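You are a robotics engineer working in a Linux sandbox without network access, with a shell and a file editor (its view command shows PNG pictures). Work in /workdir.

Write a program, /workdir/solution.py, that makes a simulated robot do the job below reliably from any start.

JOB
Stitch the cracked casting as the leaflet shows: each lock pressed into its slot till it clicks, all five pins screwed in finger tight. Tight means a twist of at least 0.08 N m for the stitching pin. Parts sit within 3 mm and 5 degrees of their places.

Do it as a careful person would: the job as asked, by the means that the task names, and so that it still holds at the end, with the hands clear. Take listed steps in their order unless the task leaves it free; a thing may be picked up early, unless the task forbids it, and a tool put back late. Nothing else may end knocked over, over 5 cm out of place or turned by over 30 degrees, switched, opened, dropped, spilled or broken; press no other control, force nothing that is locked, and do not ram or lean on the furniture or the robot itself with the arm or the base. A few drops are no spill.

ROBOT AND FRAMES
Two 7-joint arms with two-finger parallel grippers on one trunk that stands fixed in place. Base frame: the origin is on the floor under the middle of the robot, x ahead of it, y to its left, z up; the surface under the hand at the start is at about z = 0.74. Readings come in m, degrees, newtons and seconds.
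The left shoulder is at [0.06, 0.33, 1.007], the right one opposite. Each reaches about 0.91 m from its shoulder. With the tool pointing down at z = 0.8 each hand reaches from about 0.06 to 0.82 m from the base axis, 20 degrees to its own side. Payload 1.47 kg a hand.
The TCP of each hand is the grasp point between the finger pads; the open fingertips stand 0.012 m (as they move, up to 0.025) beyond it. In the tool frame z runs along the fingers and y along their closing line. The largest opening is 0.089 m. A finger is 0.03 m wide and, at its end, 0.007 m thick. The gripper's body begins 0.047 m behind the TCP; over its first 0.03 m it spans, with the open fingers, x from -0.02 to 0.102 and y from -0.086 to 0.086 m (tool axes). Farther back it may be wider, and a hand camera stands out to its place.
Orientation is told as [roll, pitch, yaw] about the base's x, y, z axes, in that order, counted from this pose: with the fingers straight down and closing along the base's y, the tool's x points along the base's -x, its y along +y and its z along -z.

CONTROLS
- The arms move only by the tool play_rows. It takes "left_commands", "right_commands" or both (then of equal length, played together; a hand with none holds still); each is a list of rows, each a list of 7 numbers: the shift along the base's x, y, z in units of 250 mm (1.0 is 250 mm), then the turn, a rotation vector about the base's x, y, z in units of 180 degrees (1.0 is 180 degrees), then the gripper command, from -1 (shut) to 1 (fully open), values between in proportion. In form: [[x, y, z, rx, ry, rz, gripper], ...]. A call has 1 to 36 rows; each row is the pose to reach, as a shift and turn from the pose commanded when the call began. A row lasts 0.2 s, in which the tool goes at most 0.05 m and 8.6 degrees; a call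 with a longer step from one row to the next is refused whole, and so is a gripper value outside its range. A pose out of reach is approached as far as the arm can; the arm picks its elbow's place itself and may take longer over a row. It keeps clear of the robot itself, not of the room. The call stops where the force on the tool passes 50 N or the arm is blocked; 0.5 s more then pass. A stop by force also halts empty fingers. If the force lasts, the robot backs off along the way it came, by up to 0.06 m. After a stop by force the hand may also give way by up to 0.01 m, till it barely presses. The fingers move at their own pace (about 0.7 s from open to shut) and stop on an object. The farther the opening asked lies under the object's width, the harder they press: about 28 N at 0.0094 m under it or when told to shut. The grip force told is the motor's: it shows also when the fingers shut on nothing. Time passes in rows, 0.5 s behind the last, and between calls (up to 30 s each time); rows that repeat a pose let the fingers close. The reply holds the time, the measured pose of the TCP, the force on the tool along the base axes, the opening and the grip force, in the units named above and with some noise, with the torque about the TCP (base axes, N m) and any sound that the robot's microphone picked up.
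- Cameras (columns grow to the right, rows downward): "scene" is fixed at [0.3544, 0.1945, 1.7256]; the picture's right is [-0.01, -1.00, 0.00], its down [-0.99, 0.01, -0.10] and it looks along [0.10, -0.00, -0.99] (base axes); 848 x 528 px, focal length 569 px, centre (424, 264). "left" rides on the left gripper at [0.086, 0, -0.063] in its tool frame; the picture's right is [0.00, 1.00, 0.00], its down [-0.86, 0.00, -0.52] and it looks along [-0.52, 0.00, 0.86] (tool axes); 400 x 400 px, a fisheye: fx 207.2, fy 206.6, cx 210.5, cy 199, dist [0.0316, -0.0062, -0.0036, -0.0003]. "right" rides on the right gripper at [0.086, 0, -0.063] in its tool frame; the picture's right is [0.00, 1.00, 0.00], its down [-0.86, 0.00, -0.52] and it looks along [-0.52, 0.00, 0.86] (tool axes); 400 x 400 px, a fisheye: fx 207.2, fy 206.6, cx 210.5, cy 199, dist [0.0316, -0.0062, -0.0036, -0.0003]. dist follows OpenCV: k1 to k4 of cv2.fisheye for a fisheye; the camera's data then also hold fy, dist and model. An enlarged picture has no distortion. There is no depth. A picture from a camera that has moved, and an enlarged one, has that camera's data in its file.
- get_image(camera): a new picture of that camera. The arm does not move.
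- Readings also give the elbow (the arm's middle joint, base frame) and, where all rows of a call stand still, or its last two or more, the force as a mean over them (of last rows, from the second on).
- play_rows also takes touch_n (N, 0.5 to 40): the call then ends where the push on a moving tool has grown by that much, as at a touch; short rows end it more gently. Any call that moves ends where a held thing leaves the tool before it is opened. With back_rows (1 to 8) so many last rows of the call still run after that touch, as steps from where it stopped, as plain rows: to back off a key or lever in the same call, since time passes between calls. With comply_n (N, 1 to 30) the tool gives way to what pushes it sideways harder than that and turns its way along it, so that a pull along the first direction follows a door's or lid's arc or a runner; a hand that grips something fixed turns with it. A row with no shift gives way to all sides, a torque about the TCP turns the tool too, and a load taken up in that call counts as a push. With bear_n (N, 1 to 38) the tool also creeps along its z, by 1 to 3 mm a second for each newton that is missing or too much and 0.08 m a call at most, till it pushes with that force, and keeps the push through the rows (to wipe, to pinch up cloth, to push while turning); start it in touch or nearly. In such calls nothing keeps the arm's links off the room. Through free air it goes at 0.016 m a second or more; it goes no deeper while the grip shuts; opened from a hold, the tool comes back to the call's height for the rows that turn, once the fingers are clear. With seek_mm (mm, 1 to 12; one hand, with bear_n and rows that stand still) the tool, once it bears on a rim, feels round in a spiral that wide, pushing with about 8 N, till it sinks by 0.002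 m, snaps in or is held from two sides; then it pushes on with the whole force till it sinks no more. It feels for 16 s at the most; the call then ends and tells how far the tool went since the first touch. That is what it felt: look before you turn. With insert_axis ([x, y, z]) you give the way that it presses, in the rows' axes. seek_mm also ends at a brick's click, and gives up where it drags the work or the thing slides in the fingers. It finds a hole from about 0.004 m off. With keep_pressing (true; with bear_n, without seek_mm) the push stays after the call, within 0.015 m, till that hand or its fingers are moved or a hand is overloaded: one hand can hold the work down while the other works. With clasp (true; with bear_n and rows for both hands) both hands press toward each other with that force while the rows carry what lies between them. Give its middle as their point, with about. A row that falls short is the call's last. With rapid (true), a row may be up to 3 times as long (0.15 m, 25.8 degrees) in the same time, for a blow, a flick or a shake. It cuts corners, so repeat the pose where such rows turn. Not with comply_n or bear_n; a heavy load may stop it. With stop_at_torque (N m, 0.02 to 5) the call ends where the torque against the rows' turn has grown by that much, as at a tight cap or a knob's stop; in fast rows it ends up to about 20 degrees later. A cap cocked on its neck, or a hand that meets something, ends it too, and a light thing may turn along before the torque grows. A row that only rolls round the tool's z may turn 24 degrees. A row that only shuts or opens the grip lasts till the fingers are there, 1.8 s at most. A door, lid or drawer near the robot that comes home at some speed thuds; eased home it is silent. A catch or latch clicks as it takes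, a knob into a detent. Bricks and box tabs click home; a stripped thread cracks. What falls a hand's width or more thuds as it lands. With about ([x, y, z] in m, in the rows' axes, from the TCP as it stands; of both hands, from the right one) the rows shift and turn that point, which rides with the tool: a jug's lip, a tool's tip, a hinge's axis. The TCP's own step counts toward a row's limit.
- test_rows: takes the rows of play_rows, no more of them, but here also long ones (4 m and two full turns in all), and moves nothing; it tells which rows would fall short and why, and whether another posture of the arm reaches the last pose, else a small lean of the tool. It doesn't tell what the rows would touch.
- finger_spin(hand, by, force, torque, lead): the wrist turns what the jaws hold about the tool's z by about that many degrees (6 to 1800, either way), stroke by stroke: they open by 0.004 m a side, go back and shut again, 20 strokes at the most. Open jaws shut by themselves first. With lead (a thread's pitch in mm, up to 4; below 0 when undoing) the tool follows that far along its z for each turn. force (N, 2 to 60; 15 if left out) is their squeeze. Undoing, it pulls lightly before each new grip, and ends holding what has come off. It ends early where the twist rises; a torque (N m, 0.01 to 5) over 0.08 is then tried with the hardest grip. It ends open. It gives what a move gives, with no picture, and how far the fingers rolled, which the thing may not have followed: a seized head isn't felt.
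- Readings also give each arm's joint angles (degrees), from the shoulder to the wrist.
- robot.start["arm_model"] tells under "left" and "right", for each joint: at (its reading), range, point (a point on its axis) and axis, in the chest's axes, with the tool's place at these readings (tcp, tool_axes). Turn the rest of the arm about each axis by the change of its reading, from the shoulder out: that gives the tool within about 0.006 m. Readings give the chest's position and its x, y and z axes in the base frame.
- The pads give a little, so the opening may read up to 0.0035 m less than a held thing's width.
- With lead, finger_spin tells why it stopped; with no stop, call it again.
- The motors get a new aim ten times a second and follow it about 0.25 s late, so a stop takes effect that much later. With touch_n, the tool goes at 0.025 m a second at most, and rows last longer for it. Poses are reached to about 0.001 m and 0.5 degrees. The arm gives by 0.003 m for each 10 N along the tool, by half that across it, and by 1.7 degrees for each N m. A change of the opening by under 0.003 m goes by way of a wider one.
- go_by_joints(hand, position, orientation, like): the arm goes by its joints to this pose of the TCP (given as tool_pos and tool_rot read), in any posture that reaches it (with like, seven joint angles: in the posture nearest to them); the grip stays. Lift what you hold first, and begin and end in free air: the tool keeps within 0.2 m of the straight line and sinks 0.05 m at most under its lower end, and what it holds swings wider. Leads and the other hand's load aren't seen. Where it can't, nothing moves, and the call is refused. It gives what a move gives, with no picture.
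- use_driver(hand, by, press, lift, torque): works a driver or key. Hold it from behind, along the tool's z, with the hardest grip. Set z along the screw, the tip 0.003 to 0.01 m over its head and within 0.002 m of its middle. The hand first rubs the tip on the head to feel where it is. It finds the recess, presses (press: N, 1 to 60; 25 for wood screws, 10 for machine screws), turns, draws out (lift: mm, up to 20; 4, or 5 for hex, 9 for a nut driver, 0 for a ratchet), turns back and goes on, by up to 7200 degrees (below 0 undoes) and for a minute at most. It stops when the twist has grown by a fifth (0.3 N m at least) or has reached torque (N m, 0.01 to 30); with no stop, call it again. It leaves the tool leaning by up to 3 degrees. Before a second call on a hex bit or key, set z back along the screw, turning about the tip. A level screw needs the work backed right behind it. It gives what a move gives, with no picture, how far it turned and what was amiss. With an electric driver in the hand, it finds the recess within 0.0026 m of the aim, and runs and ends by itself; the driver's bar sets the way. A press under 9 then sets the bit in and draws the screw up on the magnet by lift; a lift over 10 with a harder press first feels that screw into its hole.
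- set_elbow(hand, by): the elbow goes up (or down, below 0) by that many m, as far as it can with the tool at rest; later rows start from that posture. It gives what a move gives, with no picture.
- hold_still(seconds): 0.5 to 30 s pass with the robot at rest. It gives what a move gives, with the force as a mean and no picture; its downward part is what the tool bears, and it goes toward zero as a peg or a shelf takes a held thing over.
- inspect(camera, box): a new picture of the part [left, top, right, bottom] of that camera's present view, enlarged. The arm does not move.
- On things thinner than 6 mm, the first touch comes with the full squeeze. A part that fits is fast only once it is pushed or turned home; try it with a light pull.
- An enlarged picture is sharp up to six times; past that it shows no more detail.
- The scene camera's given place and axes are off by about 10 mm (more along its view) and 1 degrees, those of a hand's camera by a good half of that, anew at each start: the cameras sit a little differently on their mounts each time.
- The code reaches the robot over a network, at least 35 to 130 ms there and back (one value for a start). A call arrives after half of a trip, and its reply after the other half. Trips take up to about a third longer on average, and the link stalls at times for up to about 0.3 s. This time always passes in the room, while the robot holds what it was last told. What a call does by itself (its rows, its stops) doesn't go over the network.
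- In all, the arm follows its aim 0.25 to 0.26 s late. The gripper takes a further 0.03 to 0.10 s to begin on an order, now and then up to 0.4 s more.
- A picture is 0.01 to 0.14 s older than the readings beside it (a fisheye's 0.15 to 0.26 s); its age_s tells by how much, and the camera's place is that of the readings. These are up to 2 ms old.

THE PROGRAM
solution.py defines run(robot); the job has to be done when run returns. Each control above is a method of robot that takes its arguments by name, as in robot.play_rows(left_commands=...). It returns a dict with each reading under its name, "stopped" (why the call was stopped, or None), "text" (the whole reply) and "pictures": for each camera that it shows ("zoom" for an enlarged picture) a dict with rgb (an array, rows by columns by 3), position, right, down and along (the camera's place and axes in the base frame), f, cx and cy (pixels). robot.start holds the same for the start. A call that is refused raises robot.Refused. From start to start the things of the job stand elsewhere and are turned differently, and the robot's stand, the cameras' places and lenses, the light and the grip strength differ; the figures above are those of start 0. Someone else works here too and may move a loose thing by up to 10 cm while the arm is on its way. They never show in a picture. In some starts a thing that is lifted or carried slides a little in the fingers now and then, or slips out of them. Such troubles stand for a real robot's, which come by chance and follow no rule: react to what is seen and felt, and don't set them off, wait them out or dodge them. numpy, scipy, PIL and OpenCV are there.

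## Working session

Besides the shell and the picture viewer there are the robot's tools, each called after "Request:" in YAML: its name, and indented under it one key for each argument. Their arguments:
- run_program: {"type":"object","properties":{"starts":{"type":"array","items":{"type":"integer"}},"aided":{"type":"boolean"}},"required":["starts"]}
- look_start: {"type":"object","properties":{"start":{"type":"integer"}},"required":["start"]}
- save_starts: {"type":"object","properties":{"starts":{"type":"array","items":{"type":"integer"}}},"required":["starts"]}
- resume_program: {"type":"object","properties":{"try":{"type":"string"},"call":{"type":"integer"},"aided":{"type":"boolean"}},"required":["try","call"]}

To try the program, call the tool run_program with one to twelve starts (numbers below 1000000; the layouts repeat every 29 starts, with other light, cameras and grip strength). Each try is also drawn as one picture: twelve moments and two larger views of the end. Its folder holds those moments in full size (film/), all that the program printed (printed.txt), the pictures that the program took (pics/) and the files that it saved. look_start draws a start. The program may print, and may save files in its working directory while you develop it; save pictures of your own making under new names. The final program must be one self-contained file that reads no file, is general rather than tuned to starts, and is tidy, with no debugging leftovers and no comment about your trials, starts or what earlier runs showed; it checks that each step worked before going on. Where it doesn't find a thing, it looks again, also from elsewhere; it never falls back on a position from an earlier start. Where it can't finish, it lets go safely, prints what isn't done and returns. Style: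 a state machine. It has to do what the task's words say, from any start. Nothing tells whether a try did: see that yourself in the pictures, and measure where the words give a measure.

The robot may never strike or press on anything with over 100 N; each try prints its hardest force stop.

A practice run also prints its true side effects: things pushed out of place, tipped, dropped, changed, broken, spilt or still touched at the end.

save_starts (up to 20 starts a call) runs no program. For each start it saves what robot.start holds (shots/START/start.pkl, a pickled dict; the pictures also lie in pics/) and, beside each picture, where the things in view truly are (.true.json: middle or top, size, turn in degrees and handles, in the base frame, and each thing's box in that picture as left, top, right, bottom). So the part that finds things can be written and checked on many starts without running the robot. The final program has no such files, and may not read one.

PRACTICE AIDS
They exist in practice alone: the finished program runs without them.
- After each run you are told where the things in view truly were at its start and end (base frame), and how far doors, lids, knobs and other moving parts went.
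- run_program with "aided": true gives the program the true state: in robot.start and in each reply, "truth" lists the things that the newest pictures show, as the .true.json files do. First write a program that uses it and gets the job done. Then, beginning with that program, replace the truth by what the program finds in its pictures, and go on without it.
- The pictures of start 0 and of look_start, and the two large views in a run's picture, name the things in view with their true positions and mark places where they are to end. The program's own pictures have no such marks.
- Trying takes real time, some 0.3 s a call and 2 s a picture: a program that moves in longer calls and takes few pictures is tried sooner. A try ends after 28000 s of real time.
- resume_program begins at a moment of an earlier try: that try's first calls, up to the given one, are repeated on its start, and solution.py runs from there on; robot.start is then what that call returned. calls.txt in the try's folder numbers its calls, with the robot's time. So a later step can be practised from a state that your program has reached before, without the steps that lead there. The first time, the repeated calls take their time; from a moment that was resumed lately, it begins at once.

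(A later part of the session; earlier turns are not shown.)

View /workdir/runs/007_start0/film.png

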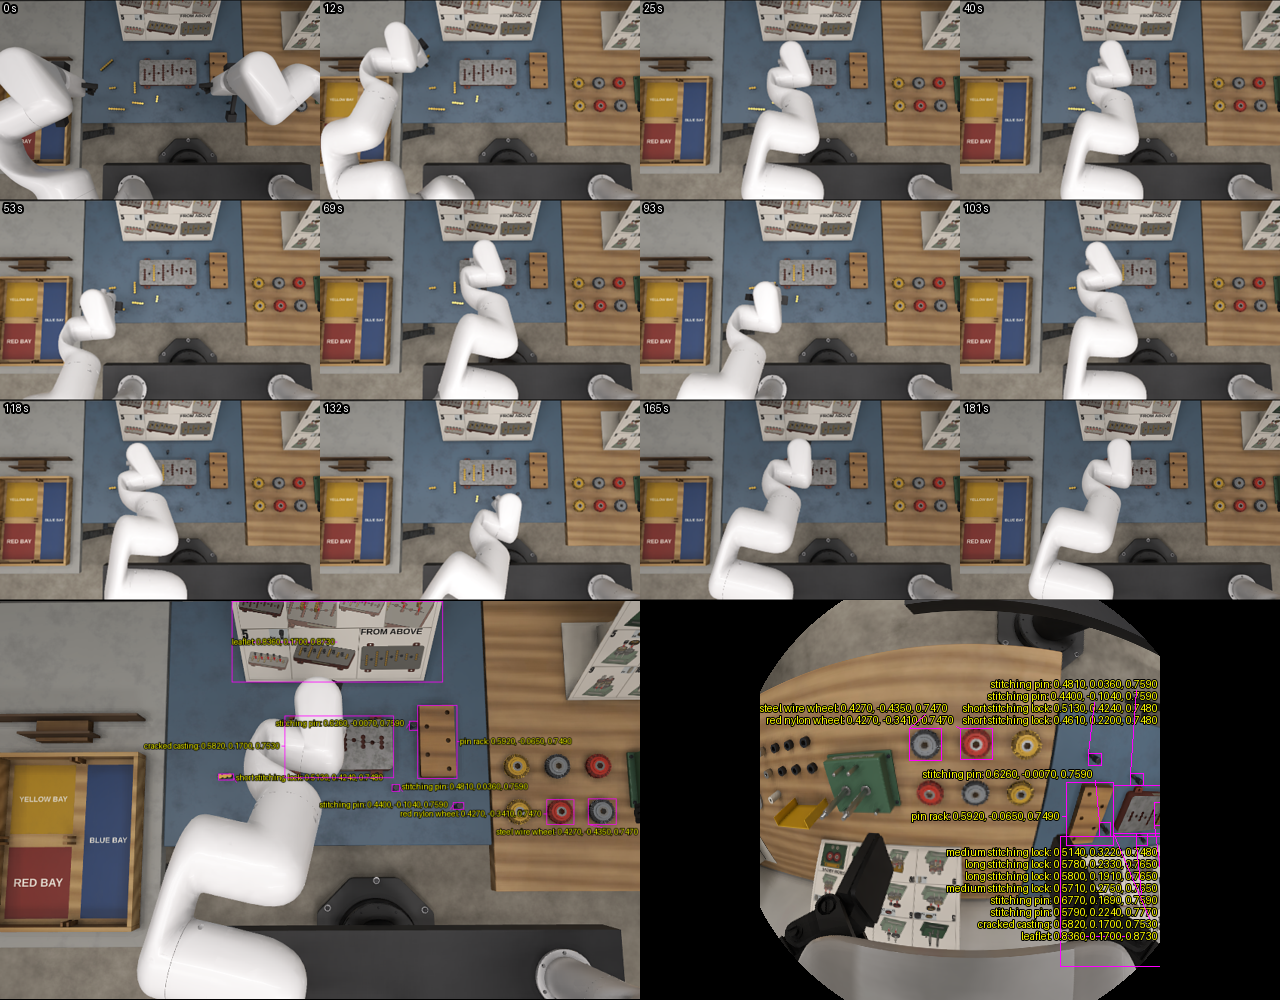

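```bash
cd /workdir/dev; python3 - <<'EOF'
import pickle,json,glob,numpy as np
from xlib import *
for h in ('left','right'):
    A=[]
    for s in range(29):
        st=pickle.load(open(f'../shots/{s}/start.pkl','rb')); p=st['pictures'][h]
        t=np.array(st[h+'_tool_pos']);R=rpy(*st[h+'_tool_rot'])
        A.append([*R.T@(p['position']-t),*R.T@p['right'],*R.T@p['along']])
    print(h,np.round(np.mean(A,0),5),np.round(np.std(A,0),5))
p=pickle.load(open('../runs/007_start0/s001_spun.pkl','rb'))
for f in glob.glob('../runs/00[4-7]*/s0*.pkl'):
    p=pickle.load(open(f,'rb'))
    L=[t for t in (p['truth'] or []) if t['name']=='leaflet']
    if L: print(L[0]); break
S={}
for f in glob.glob('../shots/*/pics/*.true.json'):
    for t in json.load(open(f))['things']:
        S.setdefault(t['name'],t)
for k,t in S.items(): print(k,t['centre'],t['size'],t['foot_top_z'])
EOF
cat > xlib2.py <<'EOF'
import numpy as np, pickle, math
from scipy.spatial.transform import Rotation as Rot
from PIL import Image
R0=np.diag([-1.,1.,-1.])
def rpy(r,p,y): return Rot.from_euler('xyz',[r,p,y],degrees=True).as_matrix()@R0
def rz(a): return Rot.from_euler('z',a,degrees=True).as_matrix()
def ori(yaw,tilt=0): return rpy(0,tilt,yaw)
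class X:
    def __init__(s,robot):
        s.r=robot; s.last=dict(robot.start); s.grip={h:min(1,2*robot.start[h+'_grip_width']/0.089-1) for h in('left','right')}; s.n=0
        s.cmd={h:s.pose(h) for h in s.grip}; s.quiet=False
    def upd(s,r):
        s.last.update({k:v for k,v in r.items() if k not in('pictures',)}); return r
    def pose(s,h): return np.array(s.last[h+'_tool_pos']), rpy(*s.last[h+'_tool_rot'])
    def show(s,h,r,tag):
        extra=[l for l in r['text'].split('\n') if not l.startswith(('left_','right_','chest','t:','left joints','right joints'))]
        if s.quiet and not extra: return
        print(tag,r.get('t'),r.get(h+'_tool_pos'),r.get(h+'_tool_rot'),'F',r.get(h+'_wrist_force'),'Mz',r.get(h+'_moment')[2],'w',r.get(h+'_grip_width'),'j7',r[h+'_joint angles'][6],[e[:200] if not e.startswith('stopped in row') else e[:80] for e in extra])
    def rows(s,h,rows,tag='',**kw):
        r=s.upd(s.r.play_rows(**{h+'_commands':[[float(v) for v in q] for q in rows]},**kw))
        p,R=s.cmd[h]; q=np.array(rows[-1])
        s.cmd[h]=(p+q[:3]*0.25,Rot.from_rotvec(q[3:6]*np.pi).as_matrix()@R)
        if r['stopped'] or 'bear_n' in kw or 'out of reach' in r['text'] or 'about' in kw: s.cmd[h]=s.pose(h)
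        s.show(h,r,tag); return r
    def move(s,h,p=None,R=None,w=None,step=0.045,ang=8,hold=0,tag='move',spin=None,**kw):
        p0,Ra=s.cmd[h]
        d=np.zeros(3) if p is None else np.array(p)-p0
        rv=np.zeros(3) if R is None else Rot.from_matrix(R@Ra.T).as_rotvec(degrees=True)
        if spin is not None: rv=np.array([0,0,spin])
        if w is not None: s.grip[h]=float(np.clip(2*w/0.089-1,-1,1))
        n=max(1,math.ceil(np.linalg.norm(d)/step),math.ceil(np.linalg.norm(rv)/ang))
        n=min(n,36-hold)
        rows=[[*(d*k/n/0.25),*(rv*k/n/180),s.grip[h]] for k in range(1,n+1)]
        rows+= [rows[-1]]*hold
        return s.rows(h,rows,tag,**kw)
    def turn_to(s,h,p,yaw,tilt=0,**kw):
        p0,Ra=s.cmd[h]; y0=np.degrees(np.arctan2(-Ra[0,1],Ra[1,1])); j7=s.last[h+'_joint angles'][6]
        d=(yaw-y0+180)%360-180; sg=1 if h=='left' else -1
        if abs(j7+sg*d)>170: d-=360*np.sign(d)
        if abs(d)>150:
            s.move(h,(p0+np.array(p))/2,ori(y0+d/2),**kw)
        return s.move(h,p,ori(yaw,tilt),**kw)
    def fine(s,h,n=3,tol=0.0003):
        for i in range(n):
            p,R=s.cmd[h]; q,Q=s.pose(h)
            if np.linalg.norm((q-p)[:2])<tol: break
            s.move(h,p+(p-q),hold=1,tag='fine'); s.cmd[h]=(p,R)
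    def call(s,name,h,**kw):
        r=s.upd(getattr(s.r,name)(**kw)); s.show(h,r,name)
        if name!='hold_still': s.cmd[h]=s.pose(h)
        return r
    def shot(s,cam,box=None,tag=''):
        r=s.r.get_image(camera=cam) if box is None else s.r.inspect(camera=cam,box=[int(v) for v in box])
        p=dict(r['pictures'][cam if box is None else 'zoom']); p['read']={k:v for k,v in s.last.items() if k.startswith(('left_','right_'))}; p['truth']=r.get('truth'); p['tag']=tag; p['cam']=cam;p['box']=box
        s.last['truth']=r.get('truth')
        Image.fromarray(p['rgb']).save(f's{s.n:03d}_{tag}.png'); pickle.dump(p,open(f's{s.n:03d}_{tag}.pkl','wb')); s.n+=1
        return p
    def zoom(s,h,P,half,tag):
        t,R=s.pose(h); ref=dict(s.r.start['pictures'][h]); ref['position']=t+R@[0.0855,0,-0.0635]
        ref['right']=R@[0,1,0];ref['down']=R@[-0.856,0,-0.517];ref['along']=R@[-0.517,0,0.856]
        u,v=np.clip(project(ref,P)[0],half,400-half)
        return s.shot(h,[u-half,v-half,u+half,v+half],tag)
def project(p,P):
    P=np.atleast_2d(P)-p['position']
    x,y,z=P@p['right'],P@p['down'],P@p['along']
    if 'dist' in p:
        r=np.hypot(x,y); th=np.arctan2(r,z); k=p['dist']; td=th*(1+k[0]*th**2+k[1]*th**4+k[2]*th**6+k[3]*th**8)
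        return np.c_[p['cx']+p['f']*td*x/r,p['cy']+p['fy']*td*y/r]
    return np.c_[p['cx']+p['f']*x/z,p['cy']+p['f']*y/z]
def tr(x,name,near):
    t=min([q for q in x.last['truth'] if name in q['name']],key=lambda q:np.linalg.norm(np.array(q['centre'][:2])-near[:2]))
    print('   TRUE',t['centre'],t['yaw'],t['tilt'],t['foot_top_z']); return t
EOF
cat > e5.py <<'EOF'
def run(robot):
    x=X(robot); h='left'
    x.move('right',[0.40,-0.35,1.05])
    p=[0.411,0.111]; s=[0.578,0.212]
    x.turn_to(h,[*p,0.85],159,w=0.03)
    print(x.last['left_joint angles'])
    x.move(h,[*p,0.792],step=0.02); x.fine(h)
    x.move(h,w=0,tag='close')
    x.move(h,[*p,0.85])
    x.turn_to(h,[*s,0.85],-20)
    print(x.last['left_joint angles'])
    x.move(h,[*s,0.823],hold=2)
    for ax in (0,1):
        for sg in [1]*4+[-1]*6+[1]*2:
            d=np.zeros(3); d[ax]=sg*0.0003
            x.move(h,x.cmd[h][0]+d,tag=f'step{ax}{sg:+d}')
    x.fine(h)
    x.zoom(h,x.pose(h)[0]-[0,0,0.035],50,'overpin')
    x.move(h,[*s,0.805],step=0.0007,touch_n=4,tag='touch')
    x.zoom(h,x.pose(h)[0]-[0,0,0.035],50,'inpin'); tr(x,'stitching pin',np.array(s))
    x.move(h,hold=5,bear_n=4,tag=f'bear')
    x.zoom(h,x.pose(h)[0]-[0,0,0.035],50,'inpin'); tr(x,'stitching pin',np.array(s))
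    for k in range(14):
        r=x.move(h,x.cmd[h][0]-[0,0,0.00125],spin=-300,ang=23,tag='turn',stop_at_torque=0.06)
        if k<2 or r['stopped']: x.zoom(h,x.pose(h)[0]-[0,0,0.035],50,'turn'); tr(x,'stitching pin',np.array(s))
        if r['stopped']: break
        x.move(h,w=0.024,tag='open')
        x.move(h,spin=300,ang=23,tag='back')
        x.move(h,w=0,tag='close')
    x.move(h,w=0.024,tag='open')
    for tq in (0.1,0.15,0.25,0.4):
        r=x.call('finger_spin',h,hand=h,by=360,lead=1.5,torque=tq)
        x.zoom(h,x.pose(h)[0]-[0,0,0.035],50,'spun'); tr(x,'stitching pin',np.array(s))
EOF
cat xlib2.py e5.py > ../solution.py
```

```text
left [ 8.6250e-02  0.0000e+00 -6.3310e-02 -5.0000e-05  1.0000e+00 -2.7000e-04
 -5.1725e-01  2.0000e-04  8.5584e-01] [0.00057 0.00052 0.00028 0.0012  0.      0.00094 0.00067 0.00103 0.0004 ]
right [ 8.6100e-02  4.0000e-05 -6.2260e-02  1.0000e-05  1.0000e+00 -2.7000e-04
 -5.1740e-01  2.2000e-04  8.5576e-01] [0.00064 0.00046 0.00063 0.00133 0.      0.00089 0.00058 0.001   0.00037]
{'name': 'leaflet', 'centre': [0.836, 0.17, 0.873], 'size': [0.42, 0.193, 0.265], 'yaw': -90.0, 'tilt': 0, 'foot_top_z': [0.74, 1.005]}
medium stitching lock [0.525, 0.029, 0.748] [0.01, 0.054, 0.016] [0.74, 0.756]
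long stitching lock [0.726, 0.305, 0.748] [0.01, 0.076, 0.016] [0.74, 0.756]
short stitching lock [0.631, 0.354, 0.748] [0.01, 0.032, 0.016] [0.74, 0.756]
stitching pin [0.792, -0.221, 0.759] [0.013, 0.015, 0.039] [0.74, 0.779]
brass wire wheel [0.477, -0.347, 0.747] [0.057, 0.058, 0.014] [0.74, 0.754]
cracked casting [0.632, 0.07, 0.753] [0.26, 0.144, 0.026] [0.74, 0.766]
pin rack [0.642, -0.165, 0.749] [0.08, 0.168, 0.018] [0.74, 0.758]
red nylon wheel [0.477, -0.441, 0.747] [0.057, 0.058, 0.014] [0.74, 0.754]
leaflet [0.756, 0.21, 0.873] [0.42, 0.193, 0.265] [0.74, 1.005]
brush head gearbox [0.55, -0.685, 0.81] [0.16, 0.13, 0.139] [0.74, 0.879]
steel wire wheel [0.477, -0.535, 0.747] [0.057, 0.058, 0.014] [0.74, 0.754]
spacer collar [0.512, -0.82, 0.747] [0.024, 0.024, 0.014] [0.74, 0.754]
wooden caddy [0.367, 0.775, 0.762] [0.324, 0.394, 0.044] [0.74, 0.784]
```

Request:
run_program:
  starts: [0]
  aided: true

```text
start 0: the program ran to its end; ended at 224 s after 89 calls; force stops 0; side effects: none; picture: runs/008_start0/film.png
truly, at the start (base frame, m): medium stitching lock middle [0.514, 0.322, 0.748], turned -88.0 degrees; long stitching lock middle [0.621, 0.454, 0.748], turned 42.0 degrees; long stitching lock middle [0.416, 0.403, 0.748], turned 177.0 degrees; medium stitching lock middle [0.442, 0.308, 0.748], turned 174.0 degrees; short stitching lock middle [0.461, 0.22, 0.748], turned 82.0 degrees; short stitching lock middle [0.513, 0.424, 0.748], turned -175.0 degrees; stitching pin middle [0.626, -0.007, 0.759], turned -161.0 degrees; stitching pin middle [0.44, -0.104, 0.759], turned 104.0 degrees; stitching pin middle [0.481, 0.036, 0.759], turned -62.0 degrees; stitching pin middle [0.677, 0.169, 0.759], turned 10.0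 degrees; stitching pin middle [0.411, 0.111, 0.759], turned 9.0 degrees; pin rack middle [0.592, -0.065, 0.749], turned -90.0 degrees; cracked casting middle [0.582, 0.17, 0.753], turned -90.0 degrees; brass wire wheel middle [0.427, -0.247, 0.747], turned -56.0 degrees; brass wire wheel middle [0.532, -0.247, 0.747], turned -39.0 degrees; red nylon wheel middle [0.427, -0.341, 0.747], turned -22.0 degrees
truly, at the end (base frame, m): medium stitching lock middle [0.514, 0.322, 0.748], turned -88.0 degrees; long stitching lock middle [0.621, 0.454, 0.748], turned 42.0 degrees; long stitching lock middle [0.416, 0.403, 0.748], turned 177.0 degrees; medium stitching lock middle [0.442, 0.308, 0.748], turned 174.0 degrees; short stitching lock middle [0.461, 0.22, 0.748], turned 82.0 degrees; short stitching lock middle [0.513, 0.424, 0.748], turned -175.0 degrees; stitching pin middle [0.626, -0.007, 0.759], turned -161.0 degrees; stitching pin middle [0.44, -0.104, 0.759], turned 104.0 degrees; stitching pin middle [0.481, 0.036, 0.759], turned -62.0 degrees; stitching pin middle [0.677, 0.169, 0.759], turned 10.0 degrees; stitching pin middle [0.578, 0.212, 0.771], turned -170.0 degrees; cracked casting middle [0.582, 0.17, 0.753], turned -90.0 degrees; leaflet middle [0.836, 0.17, 0.873], turned -90.0 degrees; pin rack middle [0.592, -0.065, 0.749], turned -90.0 degrees; red nylon wheel middle [0.427, -0.341, 0.747], turned -22.0 degrees; steel wire wheel middle [0.427, -0.435, 0.747], turned -73.0 degrees
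27 j7 -175.5 []
open 99.9 [0.5771, 0.213, 0.805] [-0.1, -0.2, -52.7] F [-0.1, 0.8, 0.3] Mz 0.05 w 0.024 j7 -175.5 []
back 103.3 [0.5775, 0.2135, 0.805] [0.0, 0.0, -112.2] F [-0.6, -0.5, 1.5] Mz 0.01 w 0.024 j7 124.4 []
close 104.3 [0.5786, 0.2133, 0.8051] [0.1, 0.0, -112.3] F [1.8, -0.5, -0.8] Mz 0.03 w 0.0132 j7 124.3 []
turn 107.7 [0.5771, 0.213, 0.8037] [-0.2, 0.2, -52.8] F [-3.0, 0.1, 0.6] Mz 0.02 w 0.0128 j7 -175.6 []
open 108.7 [0.5777, 0.2137, 0.8035] [0.0, 0.0, -52.7] F [0.0, -1.6, -0.9] Mz 0.0 w 0.0239 j7 -175.4 []
back 112.1 [0.5778, 0.2124, 0.8038] [-0.1, 0.0, -112.3] F [-0.3, 0.2, -0.4] Mz -0.02 w 0.0239 j7 124.5 []
close 113.1 [0.578, 0.2125, 0.8037] [-0.1, 0.0, -112.4] F [0.1, -0.6, 0.0] Mz 0.01 w 0.0127 j7 124.4 []
turn 116.5 [0.5776, 0.2126, 0.8025] [-0.2, -0.2, -52.6] F [1.3, -3.2, -0.4] Mz -0.02 w 0.0127 j7 -175.4 []
open 117.5 [0.5775, 0.2135, 0.8027] [0.1, 0.2, -52.6] F [0.2, -0.6, -0.1] Mz -0.02 w 0.024 j7 -175.3 []
back 121.0 [0.578, 0.2132, 0.8029] [-0.1, -0.1, -112.3] F [-0.4, -0.2, -0.3] Mz -0.03 w 0.024 j7 124.3 []
close 122.0 [0.5785, 0.2131, 0.8026] [-0.1, -0.1, -112.4] F [0.4, 0.0, -0.4] Mz 0.03 w 0.0133 j7 124.2 []
turn 123.0 [0.5787, 0.2128, 0.8025] [0.0, 0.0, -128.6] F [-0.1, -0.2, 0.1] Mz -0.08 w 0.0133 j7 108.1 ['stopped in row 3 (left hand): the torque grew by the amount asked; the commanded']
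   TRUE [0.578, 0.212, 0.772] -159.0 0 [0.752, 0.791]
open 124.3 [0.5787, 0.2128, 0.8025] [0.0, 0.0, -128.6] F [0.7, -0.5, -0.1] Mz -0.03 w 0.024 j7 108.1 []
finger_spin 135.5 [0.5789, 0.2129, 0.8025] [0.0, 0.0, -132.8] F [0.4, -0.3, 0.4] Mz 0.03 w 0.0198 j7 103.6 ['fingers rolled: 2.0', 'strokes: 2', 'stopped: the twist at the wrist rose to the torque asked for']
   TRUE [0.578, 0.212, 0.772] -163.0 0 [0.752, 0.791]
finger_spin 146.9 [0.5791, 0.2132, 0.8025] [0.1, 0.0, -141.4] F [-0.1, -0.3, 0.5] Mz -0.01 w 0.0198 j7 94.8 ['fingers rolled: 2.0', 'strokes: 2', 'stopped: the twist at the wrist rose to the torque asked for']
   TRUE [0.578, 0.212, 0.771] -170.0 0 [0.752, 0.791]
finger_spin 197.1 [0.5782, 0.212, 0.802] [0.1, -0.1, 144.4] F [-0.5, 0.2, -0.2] Mz -0.01 w 0.0198 j7 10.2 ['fingers rolled: 289.0', 'strokes: 8', 'stopped: the twist at the wrist rose to the torque asked for']
   TRUE [0.578, 0.212, 0.771] -170.0 0 [0.752, 0.791]
finger_spin 223.8 [0.5784, 0.2119, 0.802] [0.2, -0.5, 146.0] F [-0.5, -0.2, 0.7] Mz -0.02 w 0.0221 j7 -2.1 ['fingers rolled: 360.0', 'strokes: 4']
   TRUE [0.578, 0.212, 0.771] -170.0 0 [0.752, 0.791]
```

```bash
cd /workdir; cut -c1-300 runs/008*/printed.txt | head -48 | sed -E 's/ F \[[^]]*\]( Mz.*)? (j7.*) \[\]$//' 
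```

```text
move 2.2 [0.402, -0.3525, 1.0491] [0.2, 0.0, 0.1]
move 5.4 [0.4318, 0.2829, 0.9708] [0.1, 0.0, -100.5]
move 8.7 [0.4105, 0.1084, 0.8503] [-0.1, 0.0, 159.2]
[-5.3, -0.1, 37.6, 138.2, -0.1, 41.9, 11.6]
move 9.9 [0.4098, 0.1105, 0.7906] [-0.1, -0.1, 159.2]
fine 10.9 [0.4116, 0.1117, 0.7927] [-0.1, 0.0, 159.2]
fine 11.9 [0.4105, 0.1105, 0.7926] [-0.1, 0.0, 159.2]
fine 12.9 [0.4117, 0.1116, 0.7918] [-0.1, 0.0, 159.2]
close 13.9 [0.4117, 0.1116, 0.7918] [-0.1, 0.0, 159.2]
move 14.9 [0.4124, 0.1097, 0.852] [-0.1, 0.0, 159.2]
move 18.0 [0.4951, 0.1613, 0.8497] [0.0, 0.0, 69.5]
move 21.0 [0.5799, 0.2114, 0.8504] [-0.1, -0.1, -19.9]
[-30.1, 28.0, 47.7, 110.6, -25.8, 52.5, -169.5]
move 22.2 [0.5788, 0.2103, 0.823] [-0.1, -0.1, -19.8]
step0+1 23.1 [0.5788, 0.2115, 0.8231] [-0.1, -0.1, -19.8]
step0+1 23.9 [0.5787, 0.2114, 0.8231] [-0.1, -0.1, -19.8]
step0+1 24.7 [0.58, 0.2114, 0.8231] [-0.1, -0.1, -19.8]
step0+1 25.5 [0.58, 0.2115, 0.8232] [-0.1, -0.1, -19.8]
step0-1 26.3 [0.58, 0.2115, 0.8232] [-0.1, -0.1, -19.8]
step0-1 27.1 [0.5799, 0.2125, 0.8229] [-0.1, -0.1, -19.8]
step0-1 27.9 [0.5787, 0.2128, 0.8231] [-0.1, -0.1, -19.8]
step0-1 28.7 [0.5787, 0.2127, 0.8231] [-0.1, -0.1, -19.8]
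step0-1 29.5 [0.5786, 0.2127, 0.8231] [-0.1, -0.1, -19.8]
step0-1 30.3 [0.5786, 0.2127, 0.8231] [-0.1, -0.1, -19.8]
step0+1 31.1 [0.5786, 0.2127, 0.8231] [-0.1, -0.1, -19.8]
step0+1 32.0 [0.5786, 0.2127, 0.8231] [-0.1, -0.1, -19.8]
step1+1 32.8 [0.5786, 0.2127, 0.8231] [-0.1, -0.1, -19.8]
step1+1 33.6 [0.5787, 0.2127, 0.8231] [-0.1, -0.1, -19.8]
step1+1 34.4 [0.5796, 0.2138, 0.8227] [-0.1, -0.1, -19.8]
step1+1 35.2 [0.5796, 0.2137, 0.8228] [-0.1, -0.1, -19.8]
step1-1 36.0 [0.5793, 0.2126, 0.8237] [-0.1, -0.1, -19.8]
step1-1 36.8 [0.5793, 0.2127, 0.8235] [-0.1, -0.1, -19.8]
step1-1 37.6 [0.5793, 0.2127, 0.8235] [-0.1, -0.1, -19.8]
step1-1 38.4 [0.5793, 0.2127, 0.8235] [-0.1, -0.1, -19.8]
step1-1 39.2 [0.5792, 0.2115, 0.8234] [-0.1, -0.1, -19.8]
step1-1 40.0 [0.5793, 0.2116, 0.8234] [-0.1, -0.1, -19.8]
step1+1 40.9 [0.5793, 0.2116, 0.8234] [-0.1, -0.1, -19.8]
step1+1 41.7 [0.5793, 0.2116, 0.8234] [-0.1, -0.1, -19.8]
fine 42.7 [0.5778, 0.2124, 0.8232] [-0.1, -0.1, -19.8]
fine 43.7 [0.5785, 0.2122, 0.8226] [-0.1, -0.1, -19.8]
fine 44.7 [0.5773, 0.2113, 0.8228] [-0.1, -0.1, -19.8]
touch 48.9 [0.5774, 0.2122, 0.813] [-0.1, -0.1, -19.8] F [-0.6, -0.2, 1.2] Mz 0.04 w 0.0127 j7 -167.0 ['stopped in row 17 (left hand): the force on the tool changed by as much as was a']
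   TRUE [0.578, 0.212, 0.78] -170.0 0 [0.761, 0.8]
bear 50.9 [0.5775, 0.2122, 0.813] [-0.1, -0.1, -19.9]
   TRUE [0.578, 0.212, 0.78] -170.0 0 [0.761, 0.8]
turn 52.7 [0.5775, 0.2126, 0.8129] [0.1, 0.2, -52.4] F [0.2, 1.2, 4.6] Mz -0.02 w 0.0127 j7 -175.1 ['left hand out of reach, approached as far as the arm can: row 2 (row 2: joint 7 at its end (1 is at the shoulder); short by 0.0 m and 10.0 degrees)']
   TRUE [0.578, 0.212, 0.78] 158.0 0 [0.761, 0.8]
open 54.4 [0.5775, 0.2126, 0.8129] [0.1, 0.2, -52.4]
```

```bash
cd /workdir/dev; cat > e6.py <<'EOF'
SH={'left':np.array([0.06,0.33]),'right':np.array([0.06,-0.33])}
def go(x,h,p,yaw,tilt=0,**kw):
    p0,Ra=x.cmd[h]; y0=np.degrees(np.arctan2(-Ra[0,1],Ra[1,1])); j7=x.last[h+'_joint angles'][6]
    az=lambda q:np.degrees(np.arctan2(q[1]-SH[h][1],q[0]-SH[h][0]))
    sg=1 if h=='left' else -1
    d=(yaw-y0+180)%360-180
    d=min([d-360,d,d+360],key=lambda d:abs(j7+sg*(d-(az(p)-az(p0)))))
    if abs(d)>150: x.move(h,(p0+np.array(p))/2,ori(y0+d/2),**kw)
    r=x.move(h,p,ori(yaw,tilt),hold=1,**kw)
    print('J',h,np.round(p,3).tolist(),round(yaw),tilt,x.last[h+'_joint angles'],x.last[h+'_elbow'])
def run(robot):
    x=X(robot); x.quiet=True
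    T={}
    def note():
        for t in x.last['truth'] or []: T[(t['name'],tuple(np.round(t['centre'],2)))]=t
    note()
    go(x,'right',[0.33,-0.5,1.05],90)
    for y in (0.45,0.2):
        go(x,'left',[0.56,y,0.99],-90); x.shot('left',tag='survey'); note()
    cs=[t for t in T.values() if 'casting' in t['name']]
    c=np.array(cs[0]['centre']) if cs else np.array([0.682,0.12,0])
    c[2]=0.766
    def calib(h):
        for yaw,tilt,dy in ((-90,0,0),(180,0,0),(180,20,0),(90,0,0),(180,-20,0)):
            R=ori(yaw,tilt); p=c+[0,dy,0]-R[:,2]*0.10
            if np.linalg.norm(p[:2]-R[:2,2]*0.247-SH[h])>0.71: continue
            go(x,h,p,yaw,tilt); x.zoom(h,c,85,'cal'); 
        x.shot(h,tag='calfull')
    def close(h,t):
        q=np.array(t['centre']); v=q[:2]-SH[h]; d=np.linalg.norm(v); az=np.degrees(np.arctan2(v[1],v[0]))
        yaw=t['yaw']+90 if 'lock' in t['name'] else az+150
        yaw=(yaw-az-90)%180+90+az; tilt=0
        if d>0.70 or q[0]>c[0]+0.07: yaw=az; tilt=-25; yaw+=-40 if h=='left' else 40
        R=ori(yaw,tilt); p=q-R[:,2]*0.085
        x.move(h,[*x.cmd[h][0][:2],0.87]); go(x,h,[*p[:2],0.87],yaw,tilt,w=0.035); x.move(h,p,hold=1)
        x.zoom(h,q,65 if 'lock' in t['name'] else 40,'lock' if 'lock' in t['name'] else 'pin'); note()
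    calib('left')
    for t in list(T.values()):
        if 'stitching' in t['name'] and t['centre'][1]>0.03: close('left',t)
    x.move('left',[*x.cmd['left'][0][:2],0.9]); go(x,'left',[0.33,0.5,1.05],-90)
    for y in (-0.17,0.05):
        go(x,'right',[0.56,y,0.99],90); x.shot('right',tag='survey'); note()
    calib('right')
    for t in list(T.values()):
        if 'stitching' in t['name'] and t['centre'][1]<=0.03: close('right',t)
    x.move('right',[*x.cmd['right'][0][:2],0.9])
    pickle.dump(list(T.values()),open('truth.pk','wb'))
EOF
cat xlib2.py e6.py > ../solution.py
```

```text
(no output)
```

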